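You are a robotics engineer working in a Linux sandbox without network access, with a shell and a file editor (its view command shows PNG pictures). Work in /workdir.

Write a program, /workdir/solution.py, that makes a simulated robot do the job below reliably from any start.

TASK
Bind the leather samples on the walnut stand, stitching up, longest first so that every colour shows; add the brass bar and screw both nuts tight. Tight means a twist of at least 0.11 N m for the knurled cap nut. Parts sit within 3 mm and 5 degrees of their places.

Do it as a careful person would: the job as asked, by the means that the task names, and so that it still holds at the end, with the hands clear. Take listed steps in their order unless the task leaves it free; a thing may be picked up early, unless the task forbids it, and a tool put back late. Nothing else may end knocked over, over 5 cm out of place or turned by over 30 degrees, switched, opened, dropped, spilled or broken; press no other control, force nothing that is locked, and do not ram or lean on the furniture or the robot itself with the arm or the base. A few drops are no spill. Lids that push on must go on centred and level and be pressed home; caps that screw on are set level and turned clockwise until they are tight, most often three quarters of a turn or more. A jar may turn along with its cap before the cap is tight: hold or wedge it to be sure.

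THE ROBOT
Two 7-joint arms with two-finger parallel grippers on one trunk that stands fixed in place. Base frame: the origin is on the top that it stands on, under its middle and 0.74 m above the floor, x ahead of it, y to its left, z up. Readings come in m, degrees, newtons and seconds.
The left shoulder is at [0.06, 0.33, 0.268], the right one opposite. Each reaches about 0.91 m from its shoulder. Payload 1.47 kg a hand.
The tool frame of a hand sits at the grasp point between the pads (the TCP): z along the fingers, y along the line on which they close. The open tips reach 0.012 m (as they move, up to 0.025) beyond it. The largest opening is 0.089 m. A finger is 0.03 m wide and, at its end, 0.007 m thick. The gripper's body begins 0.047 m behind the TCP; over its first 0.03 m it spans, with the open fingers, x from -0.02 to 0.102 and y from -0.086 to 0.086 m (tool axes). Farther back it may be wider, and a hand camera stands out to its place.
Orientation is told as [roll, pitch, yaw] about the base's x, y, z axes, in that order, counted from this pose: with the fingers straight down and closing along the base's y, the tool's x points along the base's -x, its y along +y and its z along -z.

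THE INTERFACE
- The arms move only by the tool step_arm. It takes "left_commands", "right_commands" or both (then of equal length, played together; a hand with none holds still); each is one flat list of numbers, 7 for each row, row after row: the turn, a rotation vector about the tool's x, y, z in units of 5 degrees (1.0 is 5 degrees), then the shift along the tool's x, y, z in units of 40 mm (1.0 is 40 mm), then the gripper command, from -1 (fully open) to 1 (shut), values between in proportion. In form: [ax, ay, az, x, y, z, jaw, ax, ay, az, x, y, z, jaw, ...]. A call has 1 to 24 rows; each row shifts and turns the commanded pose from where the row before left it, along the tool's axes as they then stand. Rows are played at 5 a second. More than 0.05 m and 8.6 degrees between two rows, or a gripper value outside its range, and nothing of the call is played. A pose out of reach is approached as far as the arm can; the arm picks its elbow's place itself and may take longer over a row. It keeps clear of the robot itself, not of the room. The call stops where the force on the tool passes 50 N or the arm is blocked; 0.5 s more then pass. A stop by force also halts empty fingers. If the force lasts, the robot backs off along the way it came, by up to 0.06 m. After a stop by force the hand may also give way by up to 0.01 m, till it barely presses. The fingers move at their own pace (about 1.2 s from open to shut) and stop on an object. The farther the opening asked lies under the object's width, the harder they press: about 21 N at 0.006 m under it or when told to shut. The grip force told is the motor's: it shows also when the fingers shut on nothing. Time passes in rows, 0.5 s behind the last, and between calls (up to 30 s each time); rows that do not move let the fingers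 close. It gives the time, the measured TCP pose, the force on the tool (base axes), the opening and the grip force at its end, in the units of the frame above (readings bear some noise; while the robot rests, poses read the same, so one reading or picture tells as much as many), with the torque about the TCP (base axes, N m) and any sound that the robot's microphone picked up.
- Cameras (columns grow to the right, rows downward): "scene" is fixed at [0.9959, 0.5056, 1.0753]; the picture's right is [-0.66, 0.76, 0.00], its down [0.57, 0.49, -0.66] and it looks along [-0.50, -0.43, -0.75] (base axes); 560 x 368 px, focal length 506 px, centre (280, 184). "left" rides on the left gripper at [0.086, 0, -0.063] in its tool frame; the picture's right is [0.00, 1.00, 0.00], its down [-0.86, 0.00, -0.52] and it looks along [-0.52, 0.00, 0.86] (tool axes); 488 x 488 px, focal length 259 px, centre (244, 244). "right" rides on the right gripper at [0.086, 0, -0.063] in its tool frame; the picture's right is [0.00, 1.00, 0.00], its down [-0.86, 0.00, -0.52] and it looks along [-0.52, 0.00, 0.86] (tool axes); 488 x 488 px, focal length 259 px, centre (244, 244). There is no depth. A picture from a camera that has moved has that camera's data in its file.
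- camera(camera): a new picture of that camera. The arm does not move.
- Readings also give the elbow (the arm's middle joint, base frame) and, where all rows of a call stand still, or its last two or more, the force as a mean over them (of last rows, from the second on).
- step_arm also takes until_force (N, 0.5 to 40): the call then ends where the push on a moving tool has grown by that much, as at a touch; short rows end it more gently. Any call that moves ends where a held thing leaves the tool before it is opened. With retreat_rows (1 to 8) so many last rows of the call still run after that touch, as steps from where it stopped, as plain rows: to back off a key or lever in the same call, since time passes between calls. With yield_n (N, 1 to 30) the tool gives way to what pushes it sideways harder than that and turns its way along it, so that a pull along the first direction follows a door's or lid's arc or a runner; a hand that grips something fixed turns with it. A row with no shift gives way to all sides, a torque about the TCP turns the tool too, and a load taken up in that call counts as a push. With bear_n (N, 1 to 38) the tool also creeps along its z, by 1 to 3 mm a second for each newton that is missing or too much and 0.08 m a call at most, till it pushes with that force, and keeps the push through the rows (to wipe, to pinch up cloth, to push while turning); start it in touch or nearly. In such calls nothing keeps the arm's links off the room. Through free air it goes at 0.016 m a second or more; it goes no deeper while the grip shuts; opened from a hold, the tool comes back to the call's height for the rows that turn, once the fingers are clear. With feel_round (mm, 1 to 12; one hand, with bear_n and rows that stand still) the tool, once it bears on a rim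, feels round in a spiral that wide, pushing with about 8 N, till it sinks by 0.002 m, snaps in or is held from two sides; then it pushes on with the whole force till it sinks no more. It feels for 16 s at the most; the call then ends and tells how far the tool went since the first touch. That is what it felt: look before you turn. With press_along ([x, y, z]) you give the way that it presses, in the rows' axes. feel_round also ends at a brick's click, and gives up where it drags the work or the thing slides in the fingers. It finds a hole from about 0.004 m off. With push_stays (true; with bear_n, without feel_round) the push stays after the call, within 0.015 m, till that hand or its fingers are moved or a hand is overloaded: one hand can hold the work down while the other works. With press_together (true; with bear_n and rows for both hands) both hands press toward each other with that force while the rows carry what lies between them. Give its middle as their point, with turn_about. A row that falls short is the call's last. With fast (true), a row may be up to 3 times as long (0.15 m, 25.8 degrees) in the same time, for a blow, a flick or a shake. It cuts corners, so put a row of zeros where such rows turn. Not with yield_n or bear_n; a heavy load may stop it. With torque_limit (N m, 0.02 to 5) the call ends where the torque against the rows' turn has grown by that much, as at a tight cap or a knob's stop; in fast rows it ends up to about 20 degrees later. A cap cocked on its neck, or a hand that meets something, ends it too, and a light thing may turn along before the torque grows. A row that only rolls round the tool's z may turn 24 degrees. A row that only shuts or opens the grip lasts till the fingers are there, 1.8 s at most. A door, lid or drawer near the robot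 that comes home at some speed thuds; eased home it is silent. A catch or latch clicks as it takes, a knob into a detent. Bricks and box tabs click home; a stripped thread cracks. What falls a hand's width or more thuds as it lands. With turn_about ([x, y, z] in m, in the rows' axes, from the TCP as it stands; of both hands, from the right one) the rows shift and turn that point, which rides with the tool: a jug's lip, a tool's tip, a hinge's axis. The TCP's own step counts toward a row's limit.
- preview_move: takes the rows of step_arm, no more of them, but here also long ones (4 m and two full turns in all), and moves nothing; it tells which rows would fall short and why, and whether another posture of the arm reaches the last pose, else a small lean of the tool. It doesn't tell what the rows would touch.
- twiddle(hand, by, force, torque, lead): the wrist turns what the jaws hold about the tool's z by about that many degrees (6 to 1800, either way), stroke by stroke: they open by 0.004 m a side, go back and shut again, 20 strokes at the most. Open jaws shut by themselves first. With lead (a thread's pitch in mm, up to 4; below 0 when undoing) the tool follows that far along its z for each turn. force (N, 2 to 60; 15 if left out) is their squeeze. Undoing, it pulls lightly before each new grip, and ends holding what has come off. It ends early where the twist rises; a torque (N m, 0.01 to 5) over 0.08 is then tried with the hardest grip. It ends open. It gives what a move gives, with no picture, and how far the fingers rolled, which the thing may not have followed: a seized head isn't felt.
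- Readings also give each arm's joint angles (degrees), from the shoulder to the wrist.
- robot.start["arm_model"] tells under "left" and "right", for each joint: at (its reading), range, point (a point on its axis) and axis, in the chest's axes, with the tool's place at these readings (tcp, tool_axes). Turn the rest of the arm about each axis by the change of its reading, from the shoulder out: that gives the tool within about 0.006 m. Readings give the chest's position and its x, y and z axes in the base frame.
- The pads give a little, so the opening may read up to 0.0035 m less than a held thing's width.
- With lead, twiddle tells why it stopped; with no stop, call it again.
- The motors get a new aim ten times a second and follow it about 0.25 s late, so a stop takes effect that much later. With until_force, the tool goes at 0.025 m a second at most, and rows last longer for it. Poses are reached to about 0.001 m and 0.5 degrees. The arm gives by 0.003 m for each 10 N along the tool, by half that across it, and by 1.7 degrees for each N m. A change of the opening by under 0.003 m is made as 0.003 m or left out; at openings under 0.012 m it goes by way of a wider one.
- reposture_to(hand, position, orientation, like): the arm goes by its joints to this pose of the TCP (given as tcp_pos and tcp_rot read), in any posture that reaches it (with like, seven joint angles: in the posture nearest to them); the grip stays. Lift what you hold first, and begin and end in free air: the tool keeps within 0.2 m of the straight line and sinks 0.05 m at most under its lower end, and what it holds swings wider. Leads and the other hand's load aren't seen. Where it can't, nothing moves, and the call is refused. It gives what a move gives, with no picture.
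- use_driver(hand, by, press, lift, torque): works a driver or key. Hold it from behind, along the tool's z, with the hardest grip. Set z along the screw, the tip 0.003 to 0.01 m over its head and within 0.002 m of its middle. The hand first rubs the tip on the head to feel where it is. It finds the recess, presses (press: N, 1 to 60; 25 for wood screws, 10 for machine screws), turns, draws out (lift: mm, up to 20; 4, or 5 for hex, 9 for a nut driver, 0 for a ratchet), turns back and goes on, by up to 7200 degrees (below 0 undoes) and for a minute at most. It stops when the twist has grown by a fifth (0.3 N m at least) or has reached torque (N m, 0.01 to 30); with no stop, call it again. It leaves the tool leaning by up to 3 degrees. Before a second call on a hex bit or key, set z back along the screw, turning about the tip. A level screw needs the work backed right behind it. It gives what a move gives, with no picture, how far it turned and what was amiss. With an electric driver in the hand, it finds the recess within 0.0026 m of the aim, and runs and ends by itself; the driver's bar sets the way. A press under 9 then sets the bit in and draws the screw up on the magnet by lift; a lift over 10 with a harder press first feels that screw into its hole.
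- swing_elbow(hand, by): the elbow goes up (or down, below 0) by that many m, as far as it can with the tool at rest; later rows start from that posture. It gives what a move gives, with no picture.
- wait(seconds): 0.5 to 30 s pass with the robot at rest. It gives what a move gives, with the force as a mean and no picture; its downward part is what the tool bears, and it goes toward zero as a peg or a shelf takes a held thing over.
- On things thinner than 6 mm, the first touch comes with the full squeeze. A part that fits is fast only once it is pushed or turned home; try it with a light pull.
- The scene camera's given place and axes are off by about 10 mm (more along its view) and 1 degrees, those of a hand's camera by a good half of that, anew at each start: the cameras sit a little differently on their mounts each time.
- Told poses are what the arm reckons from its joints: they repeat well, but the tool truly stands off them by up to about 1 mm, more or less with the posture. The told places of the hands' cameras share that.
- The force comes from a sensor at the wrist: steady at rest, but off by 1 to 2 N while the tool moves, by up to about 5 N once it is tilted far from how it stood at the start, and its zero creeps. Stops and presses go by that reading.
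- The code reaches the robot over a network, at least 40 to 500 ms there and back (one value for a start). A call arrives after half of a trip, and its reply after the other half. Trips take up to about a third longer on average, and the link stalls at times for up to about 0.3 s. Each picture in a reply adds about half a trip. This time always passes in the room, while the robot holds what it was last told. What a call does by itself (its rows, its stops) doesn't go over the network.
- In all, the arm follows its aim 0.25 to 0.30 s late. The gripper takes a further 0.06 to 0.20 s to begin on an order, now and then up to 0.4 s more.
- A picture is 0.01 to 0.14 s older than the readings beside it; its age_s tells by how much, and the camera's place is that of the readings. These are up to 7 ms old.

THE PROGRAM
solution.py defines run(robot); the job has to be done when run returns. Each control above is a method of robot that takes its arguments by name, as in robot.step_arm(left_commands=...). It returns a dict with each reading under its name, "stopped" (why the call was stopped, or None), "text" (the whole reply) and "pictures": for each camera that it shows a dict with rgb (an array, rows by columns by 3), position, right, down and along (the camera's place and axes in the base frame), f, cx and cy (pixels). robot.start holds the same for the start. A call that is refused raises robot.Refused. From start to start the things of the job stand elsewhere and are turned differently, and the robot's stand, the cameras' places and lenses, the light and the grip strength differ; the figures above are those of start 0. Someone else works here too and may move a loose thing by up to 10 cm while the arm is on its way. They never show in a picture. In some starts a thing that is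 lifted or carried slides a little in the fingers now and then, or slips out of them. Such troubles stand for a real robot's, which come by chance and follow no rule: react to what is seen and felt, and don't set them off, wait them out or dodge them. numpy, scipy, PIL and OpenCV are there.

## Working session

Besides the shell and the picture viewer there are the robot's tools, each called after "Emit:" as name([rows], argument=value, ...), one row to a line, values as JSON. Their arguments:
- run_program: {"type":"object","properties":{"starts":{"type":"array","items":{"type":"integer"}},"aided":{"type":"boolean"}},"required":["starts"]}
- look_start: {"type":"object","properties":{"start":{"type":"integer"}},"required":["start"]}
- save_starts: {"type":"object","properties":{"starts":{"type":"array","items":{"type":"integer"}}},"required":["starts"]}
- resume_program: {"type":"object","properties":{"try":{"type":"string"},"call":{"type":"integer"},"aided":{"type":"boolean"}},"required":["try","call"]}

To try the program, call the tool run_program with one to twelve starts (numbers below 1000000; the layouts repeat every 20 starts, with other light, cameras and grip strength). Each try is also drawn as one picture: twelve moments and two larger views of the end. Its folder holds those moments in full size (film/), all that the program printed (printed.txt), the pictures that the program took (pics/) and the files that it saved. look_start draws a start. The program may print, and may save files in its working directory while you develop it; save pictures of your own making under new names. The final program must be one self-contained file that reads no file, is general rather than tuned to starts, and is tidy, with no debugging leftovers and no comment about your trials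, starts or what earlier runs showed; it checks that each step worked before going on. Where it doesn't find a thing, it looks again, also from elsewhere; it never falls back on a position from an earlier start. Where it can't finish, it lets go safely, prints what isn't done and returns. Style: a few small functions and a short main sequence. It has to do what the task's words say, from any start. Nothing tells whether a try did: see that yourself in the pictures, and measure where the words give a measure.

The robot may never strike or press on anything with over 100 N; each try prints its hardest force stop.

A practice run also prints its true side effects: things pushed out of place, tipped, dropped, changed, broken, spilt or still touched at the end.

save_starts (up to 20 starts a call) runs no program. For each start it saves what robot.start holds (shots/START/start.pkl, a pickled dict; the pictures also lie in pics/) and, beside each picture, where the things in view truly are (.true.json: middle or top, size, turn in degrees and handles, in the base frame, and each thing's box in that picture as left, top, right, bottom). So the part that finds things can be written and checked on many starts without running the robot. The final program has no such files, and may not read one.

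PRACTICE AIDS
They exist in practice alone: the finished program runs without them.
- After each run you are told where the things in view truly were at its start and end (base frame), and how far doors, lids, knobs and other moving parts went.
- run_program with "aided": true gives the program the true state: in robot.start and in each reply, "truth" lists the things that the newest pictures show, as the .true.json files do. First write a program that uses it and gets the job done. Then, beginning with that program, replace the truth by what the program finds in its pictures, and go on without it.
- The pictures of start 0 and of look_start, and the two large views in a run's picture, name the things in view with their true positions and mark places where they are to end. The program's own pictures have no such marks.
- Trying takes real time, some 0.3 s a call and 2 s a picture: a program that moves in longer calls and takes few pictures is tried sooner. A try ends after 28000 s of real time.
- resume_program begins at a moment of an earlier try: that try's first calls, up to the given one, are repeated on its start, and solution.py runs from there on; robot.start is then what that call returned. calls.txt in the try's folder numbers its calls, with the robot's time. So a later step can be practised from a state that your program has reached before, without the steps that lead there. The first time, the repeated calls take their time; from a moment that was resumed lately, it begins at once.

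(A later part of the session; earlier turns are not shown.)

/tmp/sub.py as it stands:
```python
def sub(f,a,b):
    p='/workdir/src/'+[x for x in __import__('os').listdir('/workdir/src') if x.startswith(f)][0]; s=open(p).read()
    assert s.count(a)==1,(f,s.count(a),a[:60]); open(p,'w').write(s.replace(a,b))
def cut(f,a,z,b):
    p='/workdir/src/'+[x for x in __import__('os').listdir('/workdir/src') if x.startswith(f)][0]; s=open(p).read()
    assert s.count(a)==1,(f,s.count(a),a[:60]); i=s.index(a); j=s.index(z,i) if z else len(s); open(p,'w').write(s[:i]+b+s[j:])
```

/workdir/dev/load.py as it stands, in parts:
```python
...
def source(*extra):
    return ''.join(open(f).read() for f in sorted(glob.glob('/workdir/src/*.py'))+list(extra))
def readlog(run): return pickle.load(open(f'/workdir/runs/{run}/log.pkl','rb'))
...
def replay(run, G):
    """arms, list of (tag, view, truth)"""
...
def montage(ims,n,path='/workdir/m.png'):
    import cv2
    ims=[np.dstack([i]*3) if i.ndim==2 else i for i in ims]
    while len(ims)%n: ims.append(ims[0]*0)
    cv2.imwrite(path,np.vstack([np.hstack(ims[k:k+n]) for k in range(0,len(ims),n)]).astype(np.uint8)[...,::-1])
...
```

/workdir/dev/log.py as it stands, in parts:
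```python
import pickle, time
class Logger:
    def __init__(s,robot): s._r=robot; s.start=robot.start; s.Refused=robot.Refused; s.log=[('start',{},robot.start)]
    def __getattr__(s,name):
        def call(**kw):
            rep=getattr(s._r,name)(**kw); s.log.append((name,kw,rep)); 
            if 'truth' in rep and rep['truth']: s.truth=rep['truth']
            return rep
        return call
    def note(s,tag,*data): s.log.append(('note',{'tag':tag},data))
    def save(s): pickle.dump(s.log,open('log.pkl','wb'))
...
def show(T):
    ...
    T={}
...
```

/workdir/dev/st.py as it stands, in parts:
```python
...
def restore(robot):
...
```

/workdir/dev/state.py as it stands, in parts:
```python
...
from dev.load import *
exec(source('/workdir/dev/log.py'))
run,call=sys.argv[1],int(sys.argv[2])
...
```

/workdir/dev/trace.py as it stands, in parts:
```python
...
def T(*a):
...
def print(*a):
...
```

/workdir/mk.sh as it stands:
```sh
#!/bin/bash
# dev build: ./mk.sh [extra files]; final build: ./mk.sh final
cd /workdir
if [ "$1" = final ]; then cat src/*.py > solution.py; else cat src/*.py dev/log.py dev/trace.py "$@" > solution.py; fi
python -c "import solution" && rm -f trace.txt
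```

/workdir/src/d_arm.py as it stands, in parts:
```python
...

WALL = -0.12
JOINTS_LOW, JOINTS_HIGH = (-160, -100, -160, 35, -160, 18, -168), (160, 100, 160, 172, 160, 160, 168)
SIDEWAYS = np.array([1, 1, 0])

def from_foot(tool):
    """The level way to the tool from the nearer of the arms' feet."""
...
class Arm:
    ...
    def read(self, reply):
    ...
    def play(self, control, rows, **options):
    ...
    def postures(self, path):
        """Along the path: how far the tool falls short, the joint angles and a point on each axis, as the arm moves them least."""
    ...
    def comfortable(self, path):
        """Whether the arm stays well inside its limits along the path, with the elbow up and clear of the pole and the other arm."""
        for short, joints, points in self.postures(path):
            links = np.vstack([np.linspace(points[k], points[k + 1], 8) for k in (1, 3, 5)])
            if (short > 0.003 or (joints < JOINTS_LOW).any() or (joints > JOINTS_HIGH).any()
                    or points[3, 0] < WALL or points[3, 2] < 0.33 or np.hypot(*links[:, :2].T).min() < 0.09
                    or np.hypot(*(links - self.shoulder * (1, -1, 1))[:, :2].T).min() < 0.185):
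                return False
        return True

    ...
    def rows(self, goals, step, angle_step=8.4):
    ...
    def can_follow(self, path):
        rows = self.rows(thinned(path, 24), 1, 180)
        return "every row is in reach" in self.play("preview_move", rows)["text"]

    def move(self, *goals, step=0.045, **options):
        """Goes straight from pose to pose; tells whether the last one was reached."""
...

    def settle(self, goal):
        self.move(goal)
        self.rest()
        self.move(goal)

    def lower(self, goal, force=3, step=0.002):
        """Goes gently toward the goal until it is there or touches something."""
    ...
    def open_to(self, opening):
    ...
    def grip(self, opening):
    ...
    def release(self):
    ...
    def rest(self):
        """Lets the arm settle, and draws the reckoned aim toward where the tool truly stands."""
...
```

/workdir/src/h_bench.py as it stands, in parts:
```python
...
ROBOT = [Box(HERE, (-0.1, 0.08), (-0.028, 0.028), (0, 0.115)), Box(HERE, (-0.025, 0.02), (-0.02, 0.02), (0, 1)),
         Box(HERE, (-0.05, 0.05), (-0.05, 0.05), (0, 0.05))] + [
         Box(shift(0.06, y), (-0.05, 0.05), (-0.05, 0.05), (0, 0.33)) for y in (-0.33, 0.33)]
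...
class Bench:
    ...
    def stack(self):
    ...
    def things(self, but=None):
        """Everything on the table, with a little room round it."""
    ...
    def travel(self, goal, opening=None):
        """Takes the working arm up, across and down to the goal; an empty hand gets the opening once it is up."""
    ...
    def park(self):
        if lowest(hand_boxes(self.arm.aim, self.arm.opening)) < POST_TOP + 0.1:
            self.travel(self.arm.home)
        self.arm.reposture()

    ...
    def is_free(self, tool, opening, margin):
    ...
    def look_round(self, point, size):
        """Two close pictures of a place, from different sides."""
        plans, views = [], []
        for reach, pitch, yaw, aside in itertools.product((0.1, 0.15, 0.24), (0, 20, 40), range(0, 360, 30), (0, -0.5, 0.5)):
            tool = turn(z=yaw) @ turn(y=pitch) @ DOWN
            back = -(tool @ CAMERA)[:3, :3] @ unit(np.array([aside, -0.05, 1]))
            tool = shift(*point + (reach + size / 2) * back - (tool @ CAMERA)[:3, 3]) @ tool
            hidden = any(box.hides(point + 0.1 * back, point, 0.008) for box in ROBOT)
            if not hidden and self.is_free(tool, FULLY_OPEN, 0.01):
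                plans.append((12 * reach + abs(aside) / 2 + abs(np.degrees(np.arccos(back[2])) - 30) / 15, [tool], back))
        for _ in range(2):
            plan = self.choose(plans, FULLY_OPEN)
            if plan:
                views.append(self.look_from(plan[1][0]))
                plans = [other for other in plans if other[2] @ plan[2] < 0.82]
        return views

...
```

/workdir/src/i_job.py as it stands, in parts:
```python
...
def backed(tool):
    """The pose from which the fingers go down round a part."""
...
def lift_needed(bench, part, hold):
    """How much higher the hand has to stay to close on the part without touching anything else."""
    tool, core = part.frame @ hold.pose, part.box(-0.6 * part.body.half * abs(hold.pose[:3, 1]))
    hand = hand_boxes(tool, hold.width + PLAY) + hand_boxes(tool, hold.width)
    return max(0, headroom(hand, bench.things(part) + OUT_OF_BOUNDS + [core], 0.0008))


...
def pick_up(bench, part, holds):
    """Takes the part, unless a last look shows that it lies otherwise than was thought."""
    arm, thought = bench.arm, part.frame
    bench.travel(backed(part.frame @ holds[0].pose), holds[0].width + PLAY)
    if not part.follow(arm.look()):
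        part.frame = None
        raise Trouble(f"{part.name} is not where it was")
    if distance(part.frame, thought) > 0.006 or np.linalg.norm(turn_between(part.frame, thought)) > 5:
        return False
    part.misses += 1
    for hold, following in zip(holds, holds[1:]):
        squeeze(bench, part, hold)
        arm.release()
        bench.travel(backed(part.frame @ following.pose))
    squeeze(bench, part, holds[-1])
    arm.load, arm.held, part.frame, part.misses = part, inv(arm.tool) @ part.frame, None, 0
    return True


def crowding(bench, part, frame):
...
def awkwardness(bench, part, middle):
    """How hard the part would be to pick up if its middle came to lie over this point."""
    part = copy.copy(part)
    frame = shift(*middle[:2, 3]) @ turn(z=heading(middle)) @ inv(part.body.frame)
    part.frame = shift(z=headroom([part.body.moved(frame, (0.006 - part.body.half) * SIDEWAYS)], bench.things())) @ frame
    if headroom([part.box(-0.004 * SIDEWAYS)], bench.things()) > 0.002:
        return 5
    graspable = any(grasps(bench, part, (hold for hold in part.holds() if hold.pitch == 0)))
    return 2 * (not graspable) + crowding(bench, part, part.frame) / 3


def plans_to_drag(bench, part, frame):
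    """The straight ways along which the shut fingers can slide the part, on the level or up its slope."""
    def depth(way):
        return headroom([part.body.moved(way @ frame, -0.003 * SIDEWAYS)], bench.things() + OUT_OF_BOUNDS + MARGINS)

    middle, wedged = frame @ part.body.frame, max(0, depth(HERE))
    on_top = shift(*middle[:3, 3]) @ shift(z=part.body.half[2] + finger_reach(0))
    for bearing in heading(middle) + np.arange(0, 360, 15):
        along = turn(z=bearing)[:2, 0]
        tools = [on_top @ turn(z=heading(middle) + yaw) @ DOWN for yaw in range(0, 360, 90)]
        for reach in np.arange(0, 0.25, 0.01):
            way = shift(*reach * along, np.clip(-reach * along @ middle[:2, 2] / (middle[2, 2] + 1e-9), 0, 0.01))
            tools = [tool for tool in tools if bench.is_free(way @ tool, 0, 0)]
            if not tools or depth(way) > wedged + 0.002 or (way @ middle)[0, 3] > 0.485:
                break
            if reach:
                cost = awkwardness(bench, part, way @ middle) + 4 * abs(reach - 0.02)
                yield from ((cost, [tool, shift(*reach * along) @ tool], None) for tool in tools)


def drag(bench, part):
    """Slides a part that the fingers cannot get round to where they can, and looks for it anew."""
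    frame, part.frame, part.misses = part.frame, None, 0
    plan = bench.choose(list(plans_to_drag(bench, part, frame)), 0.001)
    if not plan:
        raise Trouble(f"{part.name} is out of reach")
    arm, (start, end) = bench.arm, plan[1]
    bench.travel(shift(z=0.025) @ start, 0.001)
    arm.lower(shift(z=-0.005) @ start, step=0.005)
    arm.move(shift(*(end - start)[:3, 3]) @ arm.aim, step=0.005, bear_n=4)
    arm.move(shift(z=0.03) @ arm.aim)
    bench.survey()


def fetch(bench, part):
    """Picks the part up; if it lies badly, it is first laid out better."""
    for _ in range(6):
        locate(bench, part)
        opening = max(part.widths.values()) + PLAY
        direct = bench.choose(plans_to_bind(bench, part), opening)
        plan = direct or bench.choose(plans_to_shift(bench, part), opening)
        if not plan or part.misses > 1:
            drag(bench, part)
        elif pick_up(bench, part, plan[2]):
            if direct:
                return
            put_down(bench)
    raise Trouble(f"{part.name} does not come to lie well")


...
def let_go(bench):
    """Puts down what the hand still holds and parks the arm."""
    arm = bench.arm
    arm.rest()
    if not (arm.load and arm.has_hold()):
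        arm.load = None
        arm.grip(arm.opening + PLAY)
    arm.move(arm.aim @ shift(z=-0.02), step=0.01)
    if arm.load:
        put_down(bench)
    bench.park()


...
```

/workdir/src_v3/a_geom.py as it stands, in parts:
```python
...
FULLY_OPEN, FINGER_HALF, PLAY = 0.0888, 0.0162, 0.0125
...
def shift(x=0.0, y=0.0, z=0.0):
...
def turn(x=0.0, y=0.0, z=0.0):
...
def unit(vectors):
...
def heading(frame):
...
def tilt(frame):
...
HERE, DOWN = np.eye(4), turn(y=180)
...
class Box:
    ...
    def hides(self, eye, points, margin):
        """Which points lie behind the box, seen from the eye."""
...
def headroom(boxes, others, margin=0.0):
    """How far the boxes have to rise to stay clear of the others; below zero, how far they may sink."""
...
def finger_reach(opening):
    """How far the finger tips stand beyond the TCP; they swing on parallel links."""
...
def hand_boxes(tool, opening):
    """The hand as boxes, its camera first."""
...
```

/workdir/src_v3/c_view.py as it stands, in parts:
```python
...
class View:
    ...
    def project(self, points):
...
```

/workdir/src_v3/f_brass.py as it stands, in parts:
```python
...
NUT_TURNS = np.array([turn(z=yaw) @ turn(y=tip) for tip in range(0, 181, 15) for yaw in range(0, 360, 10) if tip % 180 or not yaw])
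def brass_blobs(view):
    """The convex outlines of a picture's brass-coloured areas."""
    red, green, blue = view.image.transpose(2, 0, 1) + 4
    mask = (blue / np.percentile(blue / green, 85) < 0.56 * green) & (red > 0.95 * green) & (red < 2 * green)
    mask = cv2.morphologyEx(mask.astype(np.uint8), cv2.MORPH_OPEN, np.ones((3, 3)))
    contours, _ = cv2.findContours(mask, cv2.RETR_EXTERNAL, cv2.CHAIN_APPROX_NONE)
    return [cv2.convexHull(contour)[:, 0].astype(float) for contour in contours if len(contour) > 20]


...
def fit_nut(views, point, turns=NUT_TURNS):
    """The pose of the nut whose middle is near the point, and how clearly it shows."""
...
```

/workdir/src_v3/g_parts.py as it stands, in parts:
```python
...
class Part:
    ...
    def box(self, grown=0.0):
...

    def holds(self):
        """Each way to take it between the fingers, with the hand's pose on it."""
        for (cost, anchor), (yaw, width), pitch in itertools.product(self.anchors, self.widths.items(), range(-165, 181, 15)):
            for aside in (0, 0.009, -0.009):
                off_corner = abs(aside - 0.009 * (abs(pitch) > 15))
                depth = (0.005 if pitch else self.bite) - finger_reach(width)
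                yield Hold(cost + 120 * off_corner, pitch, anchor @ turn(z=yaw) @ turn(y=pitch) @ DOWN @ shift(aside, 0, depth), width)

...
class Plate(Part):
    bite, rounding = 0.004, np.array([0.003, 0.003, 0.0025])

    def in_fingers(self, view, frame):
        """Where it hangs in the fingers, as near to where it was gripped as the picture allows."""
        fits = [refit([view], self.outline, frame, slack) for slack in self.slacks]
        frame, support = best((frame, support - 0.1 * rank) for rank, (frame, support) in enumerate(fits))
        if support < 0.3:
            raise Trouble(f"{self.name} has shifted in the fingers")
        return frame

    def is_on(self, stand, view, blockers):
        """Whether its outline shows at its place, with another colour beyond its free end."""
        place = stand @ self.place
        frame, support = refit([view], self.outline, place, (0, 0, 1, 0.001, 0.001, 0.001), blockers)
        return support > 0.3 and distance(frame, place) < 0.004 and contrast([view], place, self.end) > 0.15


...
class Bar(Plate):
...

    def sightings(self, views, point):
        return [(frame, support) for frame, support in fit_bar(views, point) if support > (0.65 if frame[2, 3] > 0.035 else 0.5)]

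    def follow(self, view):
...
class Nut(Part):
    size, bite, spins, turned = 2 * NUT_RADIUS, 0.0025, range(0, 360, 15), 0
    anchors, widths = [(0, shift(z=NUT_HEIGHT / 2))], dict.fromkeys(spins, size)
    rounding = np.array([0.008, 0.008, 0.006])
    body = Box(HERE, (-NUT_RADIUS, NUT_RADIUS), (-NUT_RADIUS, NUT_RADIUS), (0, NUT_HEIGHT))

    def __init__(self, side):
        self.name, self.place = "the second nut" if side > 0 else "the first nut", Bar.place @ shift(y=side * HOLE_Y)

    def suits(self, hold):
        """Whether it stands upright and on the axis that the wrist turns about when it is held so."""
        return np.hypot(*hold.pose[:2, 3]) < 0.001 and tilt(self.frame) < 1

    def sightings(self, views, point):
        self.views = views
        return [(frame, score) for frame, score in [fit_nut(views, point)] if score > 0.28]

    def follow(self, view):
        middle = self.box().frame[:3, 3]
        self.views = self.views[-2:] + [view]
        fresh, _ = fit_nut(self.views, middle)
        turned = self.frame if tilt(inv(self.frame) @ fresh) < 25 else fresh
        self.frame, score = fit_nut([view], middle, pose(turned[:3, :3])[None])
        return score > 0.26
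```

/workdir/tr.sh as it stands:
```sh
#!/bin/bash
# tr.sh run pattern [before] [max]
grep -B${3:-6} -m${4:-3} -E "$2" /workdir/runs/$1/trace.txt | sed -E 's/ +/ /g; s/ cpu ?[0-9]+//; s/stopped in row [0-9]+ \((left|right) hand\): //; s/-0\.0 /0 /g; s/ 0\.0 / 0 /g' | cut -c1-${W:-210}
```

Emit:
resume_program(try="029_start41", call=408, aided=true)

```text
start 41: the program ran to its end; ended at 661 s after 52 calls; force stops 0; side effects: none; picture: runs/031_start41/film.png
truly, at the start (base frame, m): walnut sample stand middle [0.311, 0.062, 0.044], turned 91.0 degrees; black leather sample middle [0.228, 0.245, 0.019], turned 90.0 degrees; red leather sample middle [0.237, -0.068, 0.019], turned 93.0 degrees; blue leather sample middle [0.24, -0.233, 0.019], turned 93.0 degrees; brown leather sample middle [0.211, 0.163, 0.019], turned 90.0 degrees; green leather sample middle [0.225, -0.151, 0.019], turned 93.0 degrees; orange leather sample middle [0.389, -0.143, 0.019], turned 93.0 degrees; grey leather sample middle [0.375, 0.163, 0.019], turned 90.0 degrees; yellow leather sample middle [0.402, -0.224, 0.019], turned 93.0 degrees; pink leather sample middle [0.398, -0.06, 0.019], turned 93.0 degrees; cream leather sample middle [0.388, 0.245, 0.019], turned 90.0 degrees; brass binding bar middle [0.295, 0.328, 0.012], turned -155.0 degrees; knurled cap nut middle [0.115, 0.224, 0.007], turned 176.0 degrees; knurled cap nut middle [0.162, 0.309, 0.015], turned -49.0 degrees; short divider middle [0.391, -0.328, 0.025], turned -180.0 degrees; short divider middle [0.391, -0.37, 0.025], turned -180.0 degrees
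truly, at the end (base frame, m): walnut sample stand middle [0.311, 0.062, 0.044], turned 91.0 degrees; black leather sample middle [0.308, 0.063, 0.021], turned 91.0 degrees; red leather sample middle [0.302, 0.063, 0.026], turned 91.0 degrees; brown leather sample middle [0.291, 0.062, 0.036], turned 90.0 degrees; green leather sample middle [0.285, 0.061, 0.041], turned 90.0 degrees; orange leather sample middle [0.28, 0.062, 0.046], turned 91.0 degrees; grey leather sample middle [0.275, 0.062, 0.051], turned 90.0 degrees; pink leather sample middle [0.263, 0.061, 0.061], turned 90.0 degrees; cream leather sample middle [0.259, 0.062, 0.066], turned 90.0 degrees; brass binding bar middle [0.245, 0.061, 0.072], turned -89.0 degrees; knurled cap nut middle [0.115, 0.224, 0.007], turned 176.0 degrees; knurled cap nut middle [0.162, 0.309, 0.015], turned -49.0 degrees; sample board middle [0.296, 0.245, 0.008], turned 90.0 degrees; letter o type middle [0.179, 0.523, 0.02], turned 90.0 degrees; letter w type middle [0.233, 0.523, 0.02], turned 90.0 degrees; letter a type middle [0.287, 0.523, 0.02], turned 90.0 degrees
```

```bash
cd /workdir; cut -d']' -f2- runs/031_start41/trace.txt | sed 's/the arm would meet the robot.s body/B/; s/every row is in reach/ok/; s/ and 0.0 degrees.*//' | awk '{printf "%s |", $0; if (NR%12==0) print "\n"}'
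```

```text
 open up10 row 1: B; short by 0.01 m | open up20 row 1: B; short by 0.02 m | open up35 row 1: B; short by 0.035 m | open up60 row 1: B; short by 0.06 m | open back ok | open out ok | open in8 row 1: B; short by 0.008 m | open in16 row 1: B; short by 0.016 m | open in30 row 1: B; short by 0.03 m | open left10 row 1: B; short by 0.009 m | open right10 ok | open down ok |

 holding up10 row 1: B; short by 0.01 m | holding up20 row 1: B; short by 0.02 m | holding up35 row 1: B; short by 0.035 m | holding up60 row 1: B; short by 0.06 m | holding back ok | holding out ok | holding in8 row 1: B; short by 0.007 m | holding in16 row 1: B; short by 0.015 m | holding in30 row 1: B; short by 0.03 m | holding left10 row 1: B; short by 0.008 m | holding right10 ok | holding down ok |

 released up10 row 1: B; short by 0.01 m | released up20 row 1: B; short by 0.02 m | released up35 row 1: B; short by 0.035 m | released up60 row 1: B; short by 0.06 m | released back ok | released out ok | released in8 row 1: B; short by 0.008 m | released in16 row 1: B; short by 0.016 m | released in30 row 1: B; short by 0.03 m | released left10 row 1: B; short by 0.01 m | released right10 ok | released down ok |

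 narrow, empty, 2 cm back up10 ok | narrow, empty, 2 cm back up20 ok | narrow, empty, 2 cm back up35 ok | narrow, empty, 2 cm back up60 ok | narrow, empty, 2 cm back back ok | narrow, empty, 2 cm back out ok | narrow, empty, 2 cm back in8 ok | narrow, empty, 2 cm back in16 row 1: B; short by 0.005 m | narrow, empty, 2 cm back in30 row 1: B; short by 0.019 m | narrow, empty, 2 cm back left10 ok | narrow, empty, 2 cm back right10 ok | narrow, empty, 2 cm back down ok |

 end |
```

```bash
cd /workdir; cat > dev/x6.py <<'EOF'
def experiment(robot):
    b = restore(robot); arm = b.arm
    def tests(tag):
        out = []
        for name, goal in (('in', shift(-0.1) @ arm.aim), ('in+up', shift(-0.1, 0, 0.03) @ arm.aim), ('left', shift(y=0.1) @ arm.aim), ('along', arm.aim @ shift(z=0.06))):
            out.append(name + ' ' + arm.play('preview_move', arm.rows([goal], 1, 180))['text'].split('short by')[-1][:8])
        T(tag, out)
    arm.move(arm.aim @ shift(z=-0.04))
    tests('29 mm'); arm.open_to(0.0888); tests('29 mm, rows open')
    arm.grip(0.0888); arm.rest(); tests('open'); arm.open_to(0.017); tests('open, rows 17')
    arm.grip(0.017); arm.rest(); tests('17 mm')
    arm.grip(0.001); arm.rest(); tests('1 mm')
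EOF
./mk.sh dev/st.py dev/x6.py
```

```text
(no output)
```

Emit:
resume_program(try="029_start41", call=408, aided=true)

```text
start 41: the program ran to its end; ended at 661 s after 31 calls; force stops 0; side effects: none; picture: runs/032_start41/film.png
truly, at the start (base frame, m): walnut sample stand middle [0.311, 0.062, 0.044], turned 91.0 degrees; black leather sample middle [0.228, 0.245, 0.019], turned 90.0 degrees; red leather sample middle [0.237, -0.068, 0.019], turned 93.0 degrees; blue leather sample middle [0.24, -0.233, 0.019], turned 93.0 degrees; brown leather sample middle [0.211, 0.163, 0.019], turned 90.0 degrees; green leather sample middle [0.225, -0.151, 0.019], turned 93.0 degrees; orange leather sample middle [0.389, -0.143, 0.019], turned 93.0 degrees; grey leather sample middle [0.375, 0.163, 0.019], turned 90.0 degrees; yellow leather sample middle [0.402, -0.224, 0.019], turned 93.0 degrees; pink leather sample middle [0.398, -0.06, 0.019], turned 93.0 degrees; cream leather sample middle [0.388, 0.245, 0.019], turned 90.0 degrees; brass binding bar middle [0.295, 0.328, 0.012], turned -155.0 degrees; knurled cap nut middle [0.115, 0.224, 0.007], turned 176.0 degrees; knurled cap nut middle [0.162, 0.309, 0.015], turned -49.0 degrees; short divider middle [0.391, -0.328, 0.025], turned -180.0 degrees; short divider middle [0.391, -0.37, 0.025], turned -180.0 degrees
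truly, at the end (base frame, m): walnut sample stand middle [0.311, 0.062, 0.044], turned 91.0 degrees; black leather sample middle [0.308, 0.063, 0.021], turned 91.0 degrees; red leather sample middle [0.302, 0.063, 0.026], turned 91.0 degrees; blue leather sample middle [0.297, 0.062, 0.031], turned 91.0 degrees; green leather sample middle [0.285, 0.061, 0.041], turned 90.0 degrees; orange leather sample middle [0.28, 0.062, 0.046], turned 91.0 degrees; grey leather sample middle [0.275, 0.062, 0.051], turned 90.0 degrees; yellow leather sample middle [0.269, 0.062, 0.056], turned 91.0 degrees; pink leather sample middle [0.263, 0.061, 0.061], turned 90.0 degrees; cream leather sample middle [0.259, 0.062, 0.066], turned 90.0 degrees; brass binding bar middle [0.245, 0.061, 0.072], turned -89.0 degrees; knurled cap nut middle [0.115, 0.224, 0.007], turned 176.0 degrees; knurled cap nut middle [0.162, 0.309, 0.015], turned -49.0 degrees; sample board middle [0.296, 0.245, 0.008], turned 90.0 degrees; letter o type middle [0.179, 0.523, 0.02], turned 90.0 degrees; letter w type middle [0.233, 0.523, 0.02], turned 90.0 degrees
```

```bash
cd /workdir; cut -d']' -f2- runs/032_start41/trace.txt
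```

```text
 29 mm ['in  0.074 m', 'in+up  0.077 m', 'left every ro', 'along  0.027 m']
 29 mm, rows open ['in  0.074 m', 'in+up  0.077 m', 'left every ro', 'along  0.027 m']
 open ['in  0.046 m', 'in+up  0.051 m', 'left every ro', 'along every ro']
 open, rows 17 ['in  0.046 m', 'in+up  0.051 m', 'left every ro', 'along every ro']
 17 mm ['in  0.072 m', 'in+up  0.075 m', 'left every ro', 'along  0.025 m']
 1 mm ['in  0.072 m', 'in+up  0.075 m', 'left every ro', 'along every ro']
 end
```

```bash
cd /workdir; python - <<'EOF'
import sys; sys.path.insert(0,'/workdir')
from dev.load import *
import glob
for run in sorted(glob.glob('runs/029*')):
    log=readlog(run[5:]); calls=[x for x in log if x[0]!='note']; k=0
    for i,(n,kw,r) in enumerate(calls):
        if r.get('stopped') and 'blocked' in r['stopped'] and k<3:
            k+=1; print(run[5:],i,r['stopped'],r['right_tcp_pos'],r['right_tcp_rot'],r['right_gripper_width'],r['right_joint angles'],r['left_joint angles'],len(kw.get('right_commands',[]))//7, 'from',calls[i-1][2].get('right_tcp_pos'),calls[i-1][2].get('right_tcp_rot'),calls[i-1][2].get('right_gripper_width'))
EOF
```

```text
029_start44 679 stopped in row 5 (right hand): the arm was blocked (arm near the robot's body); the commanded pose is now the measured one [0.1811, 0.3066, 0.072] [0.1, 43.1, -23.0] 0.0295 [35.3, 56.9, 45.0, 84.5, 8.7, 50.5, -98.0] [-40.4, -15.3, 0.5, 117.9, -0.1, 77.5, -139.8] 5 from [0.2166, 0.2544, 0.0653] [0.0, 40.1, -0.1] 0.0888
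029_start44 744 stopped in row 3 (right hand): the arm was blocked (arm near the robot's body); the commanded pose is now the measured one [0.2033, 0.34, 0.0711] [0.0, 42.5, -29.6] 0.0293 [39.5, 59.9, 42.0, 76.7, 9.3, 49.3, -93.3] [-38.3, -15.5, -1.3, 118.2, -0.6, 77.2, -139.7] 3 from [0.2468, 0.3598, 0.0569] [0.2, 39.8, -29.6] 0.0888
029_start58 407 stopped in row 3 (right hand): the arm was blocked (arm near the robot's body); the commanded pose is now the measured one [0.1791, 0.3185, 0.0727] [0.2, 44.3, -29.9] 0.0299 [33.2, 57.5, 48.0, 88.1, 7.9, 42.8, -92.8] [-37.6, -15.4, -2.2, 118.1, -0.5, 77.3, -139.4] 3 from [0.2466, 0.3507, 0.0569] [0.0, 40.2, -30.0] 0.0889
```

```bash
cd /workdir; cat > /tmp/e3.py <<'EOF'
exec(open('/tmp/sub.py').read())
sub('d_','''WALL = -0.12
JOINTS_LOW, JOINTS_HIGH = (-160, -100, -160, 35, -160, 18, -168), (160, 100, 160, 172, 160, 160, 168)
''','''WALL, NEAR_FOOT = -0.12, 0.135
JOINTS_LOW, JOINTS_HIGH = (-160, -100, -160, 35, -160, 18), (160, 100, 160, 172, 160, 160)
''')
sub('d_','''        for short, joints, points in self.postures(path):
            links = np.vstack([np.linspace(points[k], points[k + 1], 8) for k in (1, 3, 5)])
            if (short > 0.003 or (joints < JOINTS_LOW).any() or (joints > JOINTS_HIGH).any()
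                    or points[3, 0]''','''        for tool, (short, (*joints, roll), points) in zip(path, self.postures(path)):
            links = np.vstack([np.linspace(points[k], points[k + 1], 8) for k in (1, 3, 5)])
            if (short > 0.003 or (np.clip(joints, JOINTS_LOW, JOINTS_HIGH) != joints).any() or abs(roll) > 168 + tilt(tool @ DOWN) / 3
                    or points[3, 0]''')
sub('d_','''    def settle(self''','''    def back_off(self):
        """Draws the hand a little up, and away from an arm's foot that is near."""
        away = from_foot(self.aim)
        self.move(shift(*max(0, NEAR_FOOT - np.linalg.norm(away)) * unit(away)) @ shift(z=0.02) @ self.aim, step=0.02)

    def settle(self''')
sub('g_','''    def holds(self):''','''    def gape(self, width):
        """How wide the fingers come down round it; near an arm's foot fully, which keeps their tips off that."""
        return FULLY_OPEN if np.linalg.norm(from_foot(self.box().frame)) < NEAR_FOOT else width + PLAY

    def holds(self):''')
sub('i_','''    hand = hand_boxes(tool, hold.width + PLAY) + hand_boxes(tool, hold.width)
''','''    gape = part.gape(hold.width)
    hand = [box for opening in {gape, max(gape - 0.03, hold.width), hold.width} for box in hand_boxes(tool, opening)]
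''')
sub('i_','''holds[0].pose), holds[0].width + PLAY)''','''holds[0].pose), part.gape(holds[0].width))''')
sub('i_','''        arm.release()
        bench.travel(backed(part.frame @ following.pose))
''','''        arm.release()
        arm.back_off()
        bench.travel(backed(part.frame @ following.pose), part.gape(following.width))
''')
sub('i_','''part.frame, None, 0
    return True
''','''part.frame, None, 0
    arm.back_off()
    return True
''')
sub('i_','opening = max(part.widths.values()) + PLAY','opening = part.gape(max(part.widths.values()))')
sub('i_','''    arm.move(arm.aim @ shift(z=-0.02), step=0.01)
''','''    arm.back_off()
''')
sub('h_','''            self.travel(self.arm.home)
''','''            self.travel(self.arm.home, FULLY_OPEN)
''')
EOF
python /tmp/e3.py; ./mk.sh; W=200 ./tr.sh 029_start58 'second nut is out of reach' 18 1;  W=200 ./tr.sh 029_start45 'out of reach' 30 1; python - <<'EOF'
import sys; sys.path.insert(0,'/workdir')
from dev.load import *
for run,a in (('029_start58',630),):
    calls=[x for x in readlog(run) if x[0]!='note']
    for i in range(a-12,a+1):
        if calls[i][0]=='camera': print(i,[(t['centre'],t['tilt']) for t in calls[i][2]['truth'] if 'nut' in t['name']])
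EOF
```

```text
[ 962.8 #613] stroke -> True the first nut
[ 967.8 #617] stopped right the torque grew by the amount asked; th [180.8 26.3 106.1 | -179.9 0.1 -140.4] goal [180.8 26.2 105.9 | 180.0 0 126.3] twist 0.0
[ 967.8 #617] stroke -> True the first nut
[ 968.9 #618] fasten . the second nut
[ 968.9 #618] look_round . [0.1 0.24 0.006] 0.017
[ 968.9 #619] choose 54 -> right 2.20 [169.3 197.8 57.2 | 180.0 -20.0 -150.0]
[ 976.3 #624] picture 66 right [169.0 197.6 57.2 | -180.0 -19.9 -149.8]
[ 976.3 #625] preview row 6: the arm would meet the other arm; short by 0.014 m and 7.0 degrees; another posture of the arm reaches [216.8 300.7 119.8 | 180.0 -40.0 150.0]
[ 976.3 #626] choose 13 -> right 3.21 [231.7 234.4 119.8 | 180.0 -40.0 120.0]
[ 982.3 #630] picture 67 right [231.5 234.4 119.2 | 179.9 -40.0 120.3]
[ 982.3 #630] look_round -> [2]
[ 982.3 #630] fit_nut -> ([95.1 239.6 4.3 | 0 75.0 0.0], 0.467)
[ 982.3 #630] locate -> None the second nut @[95.1 239.6 4.3 | 0 75.0 0.0]
[ 982.3 #630] choose 0 -> right NONE
[ 982.3 #631] preview row 9: the arm would meet the robot's body; short by 0.013 m and 7.0 degrees; no clear posture reaches the las [114.8 239.6 24.0 | 180.0 -60.0 180.0]
[ 982.3 #631] choose 2 -> right NONE
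[ 982.3 #631] drag . the second nut @[95.1 239.6 4.3 | 0 75.0 0.0]
[ 982.3 #631] choose 0 -> right NONE
[ 982.3 #631] >>> Trouble: the second nut is out of reach.
[1037.3 #644] picture 70 left [476.8 198.3 190.0 | 179.8 -25.2 -169.8]
[1043.0 #648] picture 71 left [467.0 -82.0 189.9 | -179.7 -24.9 -170.4]
[1048.5 #653] picture 72 left [337.3 -143.2 190.5 | -179.9 -24.9 -170.2]
[1052.4 #657] picture 73 left [277.3 -132.6 190.2 | 179.9 -27.9 -170.1]
[1052.4 #657] refit -> ([213.1 63.5 -1.6 | 0 0 -2.4], 0.386)
[1052.4 #657] follow_stand -> ([213.1 63.5 -1.6 | 0 0 -2.4], 0.386)
[1052.4 #657] spot box [293.5 44.4 53.0 | 0 0 63.0][18.91 6.02 9. ]
[1052.4 #657] spot box [269.0 61.4 63.0 | 0 0 87.8][26.59 5.33 9. ]
[1052.4 #657] spot box [214.1 63.7 81.0 | 0 0 87.4][25.98 13.94 9. ]
[1052.4 #657] spot box [211.3 9.5 6.0 | 0 0 73.6][8.69 7.63 9. ]
[1052.4 #657] survey -> None
[1052.4 #657] fasten . the second nut
[1052.4 #658] choose 1 -> left 0.00 [213.8 81.5 104.4 | 180.0 0 177.6]
[1065.1 #661] use swing_elbow {'by': 0.1} -> None None [231.9 35.7 153.1 | -179.0 -6.3 -179.5] 29.5
[1067.3 #663] use swing_elbow {'by': 0.1} -> None None [223.0 58.2 146.3 | -179.3 -2.9 178.9] 29.5
[1070.5 #667] picture 74 left [214.1 81.9 135.3 | -180.0 0.1 177.6]
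[1070.5 #667] refit -> ([215.1 64.6 -1.0 | 0 0 -2.1], 0.574)
[1075.8 #670] finds_on_post -> False the second nut
[1075.8 #670] look_round . [0.211 0.009 0.006] 0.017
[1075.8 #671] choose 126 -> left 1.92 [216.8 18.9 82.1 | 180.0 0 -120.0]
[1082.6 #676] picture 75 left [216.6 18.9 81.7 | 180.0 0.1 -119.9]
[1082.6 #677] choose 68 -> left 1.92 [211.3 -1.5 82.1 | 180.0 0 90.0]
[1094.7 #683] picture 76 left [211.5 -0.8 82.2 | -180.0 -0.2 89.8]
[1094.7 #683] look_round -> [2]
[1094.7 #683] fit_nut -> ([209.3 12.8 6.0 | 0 90.0 -10.0], 0.290)
[1094.7 #683] locate -> None the second nut @[209.3 12.8 6.0 | 0 90.0 -10.0]
[1094.7 #683] choose 0 -> left NONE
[1094.7 #683] choose 0 -> left NONE
[1094.7 #683] drag . the second nut @[209.3 12.8 6.0 | 0 90.0 -10.0]
[1094.7 #683] choose 0 -> left NONE
[1094.7 #683] >>> Trouble: the second nut is out of reach.
624 [([0.244, 0.049, 0.044], 0), ([0.18, 0.026, 0.084], 0), ([0.1, 0.239, 0.007], 0)]
630 [([0.244, 0.049, 0.044], 0), ([0.18, 0.026, 0.084], 0), ([0.1, 0.239, 0.007], 0)]
```

```bash
cd /workdir; cat > /tmp/v1.py <<'EOF'
import sys; sys.path.insert(0,'/workdir')
from dev.load import *
exec(source('/workdir/dev/log.py'))
ims=[]
for run,pics,pt in (('029_start58',(66,67),(0.1,0.239,0.007)),('029_start45',(75,76),(0.215,0.009,0.009))):
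    arms,V=replay(run,globals()); vs=[V[k-1][1] for k in pics]
    print([(t['centre'],t['tilt'],t['yaw']) for t in V[pics[0]-1][2] if 'nut' in t['name']])
    f,s=fit_nut(vs,np.array(pt)); print(show(f),s)
    for v in vs:
        c=v.project(np.array(pt)).astype(int); im=cv2.resize(np.pad(v.rgb,((60,60),(60,60),(0,0)))[c[1]:c[1]+120,c[0]:c[0]+120],None,fx=3,fy=3,interpolation=cv2.INTER_CUBIC)
        for b in brass_blobs(v): cv2.polylines(im,[((b-c+60.5)*3).astype(np.int32)],True,(255,0,0),1)
        ims.append(im)
        print('  ',[(show(g),round(q,3)) for g,q in (fit_nut([v],np.array(pt)),fit_nut([v],np.array(pt),NUT_TURNS[:1]))])
montage(ims,4)
EOF
python /tmp/v1.py
```

```text
[([0.244, 0.049, 0.044], 0, 95.0), ([0.18, 0.026, 0.084], 0, 77.0), ([0.1, 0.239, 0.007], 0, -146.0)]
[100.3 239.3 1.1 | 0.0 -0.0 0.0] 0.5264466798305512
   [('[100.6 239.0 0.2 | 0.0 15.0 110.0]', np.float64(0.518)), ('[100.2 239.8 0.0 | 0.0 -0.0 0.0]', np.float64(0.513))]
   [('[99.6 239.2 0.0 | 0.0 -0.0 0.0]', np.float64(0.54)), ('[99.6 239.2 0.0 | 0.0 -0.0 0.0]', np.float64(0.54))]
[([0.278, 0.062, 0.044], 0, 88.0), ([0.213, 0.047, 0.084], 0, 120.0), ([0.215, 0.009, 0.009], 90, 76.0)]
[208.2 11.5 9.0 | 0.0 90.0 -10.0] 0.2824277973175049
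   [('[208.2 11.5 9.0 | 0.0 90.0 -10.0]', np.float64(0.555)), ('[214.2 11.2 2.0 | 0.0 -0.0 0.0]', np.float64(0.432))]
   [('[215.0 9.0 2.0 | 0.0 -0.0 0.0]', np.float64(0.01)), ('[215.0 9.0 2.0 | 0.0 -0.0 0.0]', np.float64(0.01))]
```

View /workdir/m.png

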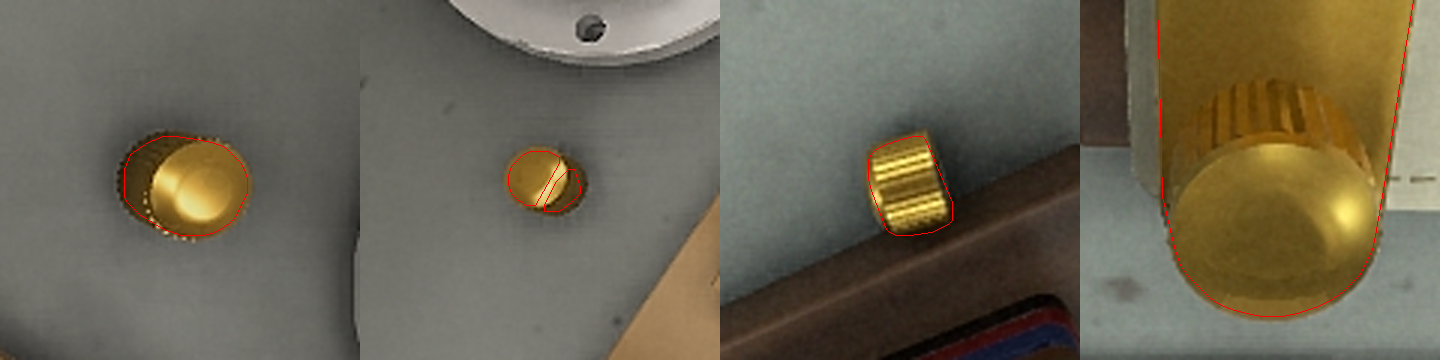

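```bash
cd /workdir; cat > /tmp/e4.py <<'EOF'
exec(open('/tmp/sub.py').read())
sub('f_','''    contours, _ = cv2.findContours(mask, cv2.RETR''','''    mask = cv2.morphologyEx(mask, cv2.MORPH_CLOSE, np.ones((5, 5)))
    contours, _ = cv2.findContours(mask, cv2.RETR''')
sub('h_','''            hidden = any(box.hides(point + 0.1 * back, point, 0.008) for box in ROBOT)
            if not hidden and self.is_free(tool, FULLY_OPEN, 0.01):
                plans.append((12 * reach + abs(aside) / 2 + abs(np.degrees(np.arccos(back[2])) - 30) / 15, [tool], back))
''','''            if self.is_free(tool, FULLY_OPEN, 0.01):
                hidden = [any(box.hides(point + 0.15 * back, point + (0, 0, 0.005), margin) for box in blockers) for margin in (0, 0.008)]
                slant = abs(np.degrees(np.arccos(back[2])) - 30)
                plans.append((12 * reach + abs(aside) / 2 + slant / 15 + 3 * sum(hidden), [tool], back))
''')
sub('h_','''        plans, views = [], []
        for reach''','''        plans, views, blockers = [], [], ROBOT + self.stack()
        for reach''')
sub('g_','''    bite, rounding = 0.004, np.array([0.003, 0.003, 0.0025])

''','''    bite, rounding, climb, sliding = 0.004, np.array([0.003, 0.003, 0.0025]), 0.01, {"bear_n": 4}

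    def touches(self, middle, bearing):
        """Poses in which the shut fingers stand on it, to draw it along."""
        top = shift(*middle[:3, 3]) @ shift(z=self.thick / 2 + finger_reach(0))
        return [top @ turn(z=heading(middle) + yaw) @ DOWN for yaw in range(0, 360, 90)]

''')
sub('g_','''    rounding = np.array([0.008, 0.008, 0.006])
''','''    rounding, climb, sliding = np.array([0.008, 0.008, 0.006]), 0, {"until_force": 6}
''')
sub('g_','''    def sightings(self, views, point):
        self.views = views
''','''    def touches(self, middle, bearing):
        """Poses in which the shut fingers stand behind it, to push it along."""
        behind = shift(*middle[:3, 3]) @ turn(z=bearing) @ shift(-0.021, 0, 0.0025 + finger_reach(0))
        return [behind @ turn(z=yaw) @ DOWN @ shift(aside) for yaw in (-90, 90) for aside in (0, 0.011, -0.011)]

    def sightings(self, views, point):
        self.views = views
''')
sub('i_','''    return 2 * (not graspable) + crowding''','''    walled = headroom([part.box(0.02 * SIDEWAYS)], bench.things()) > 0.01
    return 2 * (not graspable) + walled + crowding''')
cut('i_','''    on_top = shift(*middle''','''            tools = [tool for tool in tools''','''    for bearing in heading(bench.stand) + np.arange(0, 360, 15):
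        along, tools = turn(z=bearing)[:2, 0], part.touches(middle, bearing)
        for reach in np.arange(0, 0.25, 0.01):
            way = shift(*reach * along, np.clip(-reach * along @ middle[:2, 2] / (middle[2, 2] + 1e-9), 0, part.climb))
''')
sub('i_','''    arm.lower(shift(z=-0.005) @ start, step=0.005)
    arm.move(shift(*(end - start)[:3, 3]) @ arm.aim, step=0.005, bear_n=4)
    arm.move(shift(z=0.03) @ arm.aim)
''','''    arm.lower(shift(z=-part.climb / 2) @ start, step=0.005)
    arm.move(shift(*(end - start)[:3, 3]) @ arm.aim, step=0.005, **part.sliding)
    arm.back_off()
''')
EOF
python /tmp/e4.py; ./mk.sh; python /tmp/v1.py; W=190 ./tr.sh 029_start42 'feel_round|>>>|fasten|touch_post|refit|hover|stroke|finds_on' 0 400 | awk '/fasten/{f=1} f' | uniq -f3 | head -70
```

```text
[([0.244, 0.049, 0.044], 0, 95.0), ([0.18, 0.026, 0.084], 0, 77.0), ([0.1, 0.239, 0.007], 0, -146.0)]
[100.3 239.4 0.9 | 0.0 -0.0 0.0] 0.5269279277324677
   [('[100.6 239.0 0.2 | 0.0 15.0 110.0]', np.float64(0.518)), ('[100.2 239.8 0.0 | 0.0 -0.0 0.0]', np.float64(0.513))]
   [('[99.7 239.3 0.0 | 0.0 -0.0 0.0]', np.float64(0.541)), ('[99.7 239.3 0.0 | 0.0 -0.0 0.0]', np.float64(0.541))]
[([0.278, 0.062, 0.044], 0, 88.0), ([0.213, 0.047, 0.084], 0, 120.0), ([0.215, 0.009, 0.009], 90, 76.0)]
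[208.2 11.5 9.0 | 0.0 90.0 -10.0] 0.2824277973175049
   [('[208.2 11.5 9.0 | 0.0 90.0 -10.0]', np.float64(0.555)), ('[214.2 11.2 2.0 | 0.0 -0.0 0.0]', np.float64(0.432))]
   [('[215.0 9.0 2.0 | 0.0 -0.0 0.0]', np.float64(0.01)), ('[215.0 9.0 2.0 | 0.0 -0.0 0.0]', np.float64(0.01))]
[ 562.1 #414] fasten . the first nut
--
[ 620.4 #452] refit -> ([205.9 44.8 0.4 | 0 0.0 6.9], 0.682)
[ 620.4 #452] hover -> [208.6 26.9 106.5 | 179.7 0 -172.8]
--
[ 624.9 #456] touch_post -> 0.121
--
[ 629.9 #461] touch_post -> 0.119
[ 642.9 #462] feel_round [208.6 27.2 119.5 | 179.7 -0.1 -172.9] -> [202.8 21.9 115.4 | 179.9 -0.7 -172.3] it sank and bears again, or is held from two sides; the commanded pose is now the me
--
[ 648.2 #468] refit -> ([214.9 42.4 2.6 | 0 0.0 6.4], 0.395)
[ 648.2 #468] hover -> [217.4 24.4 108.7 | 179.7 0 -173.3]
[ 653.8 #472] touch_post -> 0.109
--
[ 659.6 #477] touch_post -> 0.102
--
[ 665.0 #483] refit -> ([225.4 43.4 2.7 | 0 0.0 6.4], 0.442)
[ 665.0 #483] hover -> [227.9 25.5 108.7 | 179.7 0 -173.3]
[ 670.6 #487] touch_post -> 0.109
--
[ 676.4 #492] touch_post -> 0.102
--
[ 681.8 #498] refit -> ([224.8 43.3 1.8 | 0 0.0 6.4], 0.510)
[ 681.8 #498] hover -> [227.3 25.3 107.9 | 179.7 0 -173.3]
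[ 687.4 #502] touch_post -> 0.107
--
[ 693.0 #507] touch_post -> 0.102
--
[ 696.1 #509] stroke -> False the first nut
[ 701.6 #512] >>> Trouble: the first nut fell off its post.
--
[ 752.0 #550] refit -> ([223.0 42.2 1.8 | 0 0.0 6.9], 0.252)
--
[ 752.0 #550] fasten . the first nut
--
[ 767.6 #558] refit -> ([192.7 39.5 0.1 | 0 0.0 6.6], 0.649)
[ 772.4 #561] finds_on_post -> False the first nut
--
[ 809.3 #591] refit -> ([192.6 39.0 -1.5 | 0 0.0 6.8], 0.621)
[ 809.3 #591] hover -> [194.9 21.1 104.3 | 180.0 0.1 -173.1]
--
[ 813.8 #595] touch_post -> 0.117
--
[ 818.9 #600] touch_post -> 0.116
[ 824.4 #601] feel_round [194.9 20.9 116.2 | 179.8 -0.2 -173.1] -> [193.7 21.9 112.5 | -179.6 0.4 -172.6] it sank and bears again, or is held from two sides; the commanded pose is now the me
--
[ 827.0 #603] stroke -> False the first nut
[1003.2 #679] stroke -> False the first nut
--
[1029.1 #691] stroke -> True the first nut
--
[1034.2 #695] stroke -> True the first nut
[1035.3 #696] fasten . the second nut
--
[1064.8 #720] >>> Trouble: the second nut is out of reach.
--
[1115.4 #756] refit -> ([192.1 40.9 -1.5 | 0 0 6.0], 0.474)
--
[1115.4 #756] fasten . the second nut
--
[1149.5 #784] >>> Trouble: the second nut is not where it was.
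--
[1198.6 #821] refit -> ([192.2 40.7 -1.5 | 0 0 6.0], 0.521)
--
[1198.6 #821] fasten . the second nut
--
[1226.7 #850] >>> Trouble: the second nut is not where it was.
--
[1276.1 #887] refit -> ([192.5 40.6 -1.5 | 0 0 6.0], 0.488)
--
```

```bash
cd /workdir; cat src/e_find.py | sed -n 1,75p; W=150 ./tr.sh 029_start42 'second nut is out of reach' 14 1 | grep -v picture;  W=150 ./tr.sh 029_start42 'second nut is not where' 16 2 | grep -v -E 'picture|look_round'
```

```text
# ---------------------------------------------------------------- finding things

@functools.lru_cache(16)
def patches(view):
    """The corners of a picture's evenly coloured areas that have four of them."""
    shades = cv2.GaussianBlur(np.log(view.plain + 12), (0, 0), 0.7)
    slope = np.linalg.norm(np.gradient(2 * shades - 1.4 * shades.mean(2, keepdims=True), axis=(0, 1)), axis=(0, 3))
    found = []
    for limit in (0.02, 0.035, 0.06):
        _, seeds = cv2.connectedComponents((slope < limit).astype(np.uint8), connectivity=4)
        grown = cv2.watershed(view.plain.astype(np.uint8), seeds.copy())
        for label in 1 + np.flatnonzero(np.bincount(seeds.ravel())[1:] > 400):
            hull = cv2.convexHull(cv2.findNonZero((grown == label).astype(np.uint8))).astype(np.float32)
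            corners = cv2.approxPolyN(hull, 4).reshape(4, 2) if len(hull) > 4 else None
            if corners is not None and cv2.contourArea(hull) > 0.9 * cv2.contourArea(corners):
                found.append(corners.astype(float))
    return found


def rectangles(views, length, width):
    """The poses, the most level first, in which a rectangle of this size would show as one of the patches."""
    model, found = np.array([(1, 1, 0), (1, -1, 0), (-1, -1, 0), (-1, 1, 0)]) * (length / 2, width / 2, 0), []
    for view in views:
        for corners, first in itertools.product(patches(view), (0, 1)):
            seen = (np.roll(corners, first, 0) - view.centre) / view.focal
            _, turns, places, errors = cv2.solvePnPGeneric(model, seen, np.eye(3), None, flags=cv2.SOLVEPNP_IPPE)
            for turned, place, error in zip(turns, places, np.ravel(errors) * view.focal):
                middle = view.camera @ pose(cv2.Rodrigues(turned)[0], place.ravel())
                if error < 2 and tilt(middle) < 60 and -0.01 < middle[2, 3] < POST_TOP + 0.01:
                    found += [(tilt(middle) + 8 * error, middle @ turn(z=yaw)) for yaw in (0, 180)]
    return [middle for _, middle in sorted(found, key=lambda item: item[0])]


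def fit_plate(views, outline, guess):
    """Fits a flat thing that may lie aslant, but takes it as level where the pictures allow that."""
    frame, support = fit(views, outline, guess, (6, 6, 4, 0.005, 0.005, 0.005))
    if tilt(frame) < 8:
        level = fit(views, outline, levelled(frame), (0, 0, 3, 0.005, 0.005, 0.005))
        return best([level, (frame, support - 0.08)])
    return frame, support


def distinct(guesses, count=24):
    """The first few of the guesses that differ."""
    kept = []
    for guess in guesses:
        if all(distance(guess, other) > 0.006 or abs(guess - other).max() > 0.1 for other in kept):
            kept.append(guess)
    return kept[:count]


def find_stand(views):
    guesses = [shift(*middle[:2, 3]) @ turn(z=heading(middle)) @ shift(-(STAND_FRONT + STAND_BACK) / 2)
               for middle in rectangles(views, STAND_FRONT - STAND_BACK, 2 * STAND_HALF)]
    return best(fit(views, stand_outline, guess, (0, 0, 3, 0.005, 0.005, 0.003)) for guess in distinct(guesses))


def follow_stand(views, outline, stand):
    """Finds the stand again, where it was or anywhere round that place."""
    freedom = (0, 0, 3, 0.005, 0.005, 0)
    found = refit(views, outline, stand, freedom)
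    if found[1] > 0.5:
        return found
    guesses = [search(views, outline, stand @ turn(z=yaw), (0.11, 0.11, 0), 0.003) for yaw in range(-28, 29, 4)]
    return best([found] + [fit(views, outline, guess, freedom) for guess in guesses])


def contrast(views, frame, x):
    """How much the colour changes across a plate at this x, in the pictures that show it there."""
    strips = carry(frame, [line((x + step, -0.018, 0), (x + step, 0.018, 0))[:, :3] for step in np.linspace(-0.003, 0.003, 7)])
    shades = [np.median(np.log(view.colours(view.project(strips)) + 12), axis=1) for view in views if view.shows(strips[3]).mean() > 0.7]
    return np.median([np.linalg.norm(shade[3:] - shade[:-3], axis=1).max() for shade in shades] or 0)


def has_length(views, frame, length):
[1046.7 #708] look_round -> [2]
[1046.7 #708] fit_nut -> ([280.9 29.2 50.0 | 0 0 0.0], 0.010)
[1046.7 #708] look_round . [0.226 0.029 0.077] 0.017
[1046.7 #709] choose 217 -> left 1.32 [255.5 11.5 109.1 | 180.0 0 150.0]
[1051.5 #714] choose 118 -> left 1.60 [274.0 -16.3 84.0 | 180.0 -20.0 90.0]
[1064.8 #720] look_round -> [2]
[1064.8 #720] fit_nut -> ([224.3 30.0 70.2 | 0 0 0.0], 0.406)
[1064.8 #720] locate -> None the second nut @[224.3 30.0 67.3 | 0 0 0.0]
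[1064.8 #720] choose 0 -> left NONE
[1064.8 #720] choose 0 -> left NONE
[1064.8 #720] drag . the second nut @[224.3 30.0 67.3 | 0 0 0.0]
[1064.8 #720] choose 0 -> left NONE
[1064.8 #720] >>> Trouble: the second nut is out of reach.
[1133.3 #768] fit_nut -> ([276.3 30.2 46.0 | 0 0 0.0], 0.010)
[1133.3 #769] choose 213 -> left 1.32 [257.2 29.9 105.1 | 180.0 0 180.0]
[1137.8 #774] choose 117 -> left 2.13 [276.5 -40.9 107.9 | 180.0 -40.0 180.0]
[1142.1 #778] fit_nut -> ([226.5 36.3 68.4 | 0 0 0.0], 0.318)
[1142.1 #778] locate -> None the second nut @[226.5 36.3 67.3 | 0 0 0.0]
[1142.1 #778] choose 0 -> left NONE
[1142.1 #779] choose 22 -> left 1.37 [234.3 40.8 97.0 | 180.0 0 -150.0]
[1149.5 #784] fit_nut -> ([226.9 36.2 70.0 | 0 0 0.0], 0.256)
[1149.5 #784] fit_nut -> ([230.6 38.1 67.3 | 0 0 0.0], 0.143)
[1149.5 #784] >>> Trouble: the second nut is not where it was.
--
[1209.5 #833] fit_nut -> ([276.2 27.7 46.0 | 0 0 0.0], 0.010)
[1209.5 #834] choose 208 -> left 1.32 [252.2 12.2 105.1 | 180.0 0 150.0]
[1215.0 #839] choose 114 -> left 1.98 [262.2 -18.9 95.0 | 180.0 0 180.0]
[1219.7 #844] fit_nut -> ([224.1 30.1 70.5 | 0 0 0.0], 0.282)
[1219.7 #844] locate -> None the second nut @[224.1 30.1 67.3 | 0 0 0.0]
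[1219.7 #844] choose 0 -> left NONE
[1219.7 #845] choose 10 -> left 1.37 [233.1 30.1 97.0 | 180.0 0 180.0]
[1226.7 #850] fit_nut -> ([224.6 34.1 70.3 | 0 0 0.0], 0.238)
[1226.7 #850] fit_nut -> ([228.0 41.1 67.3 | 0 0 0.0], 0.109)
[1226.7 #850] >>> Trouble: the second nut is not where it was.
```

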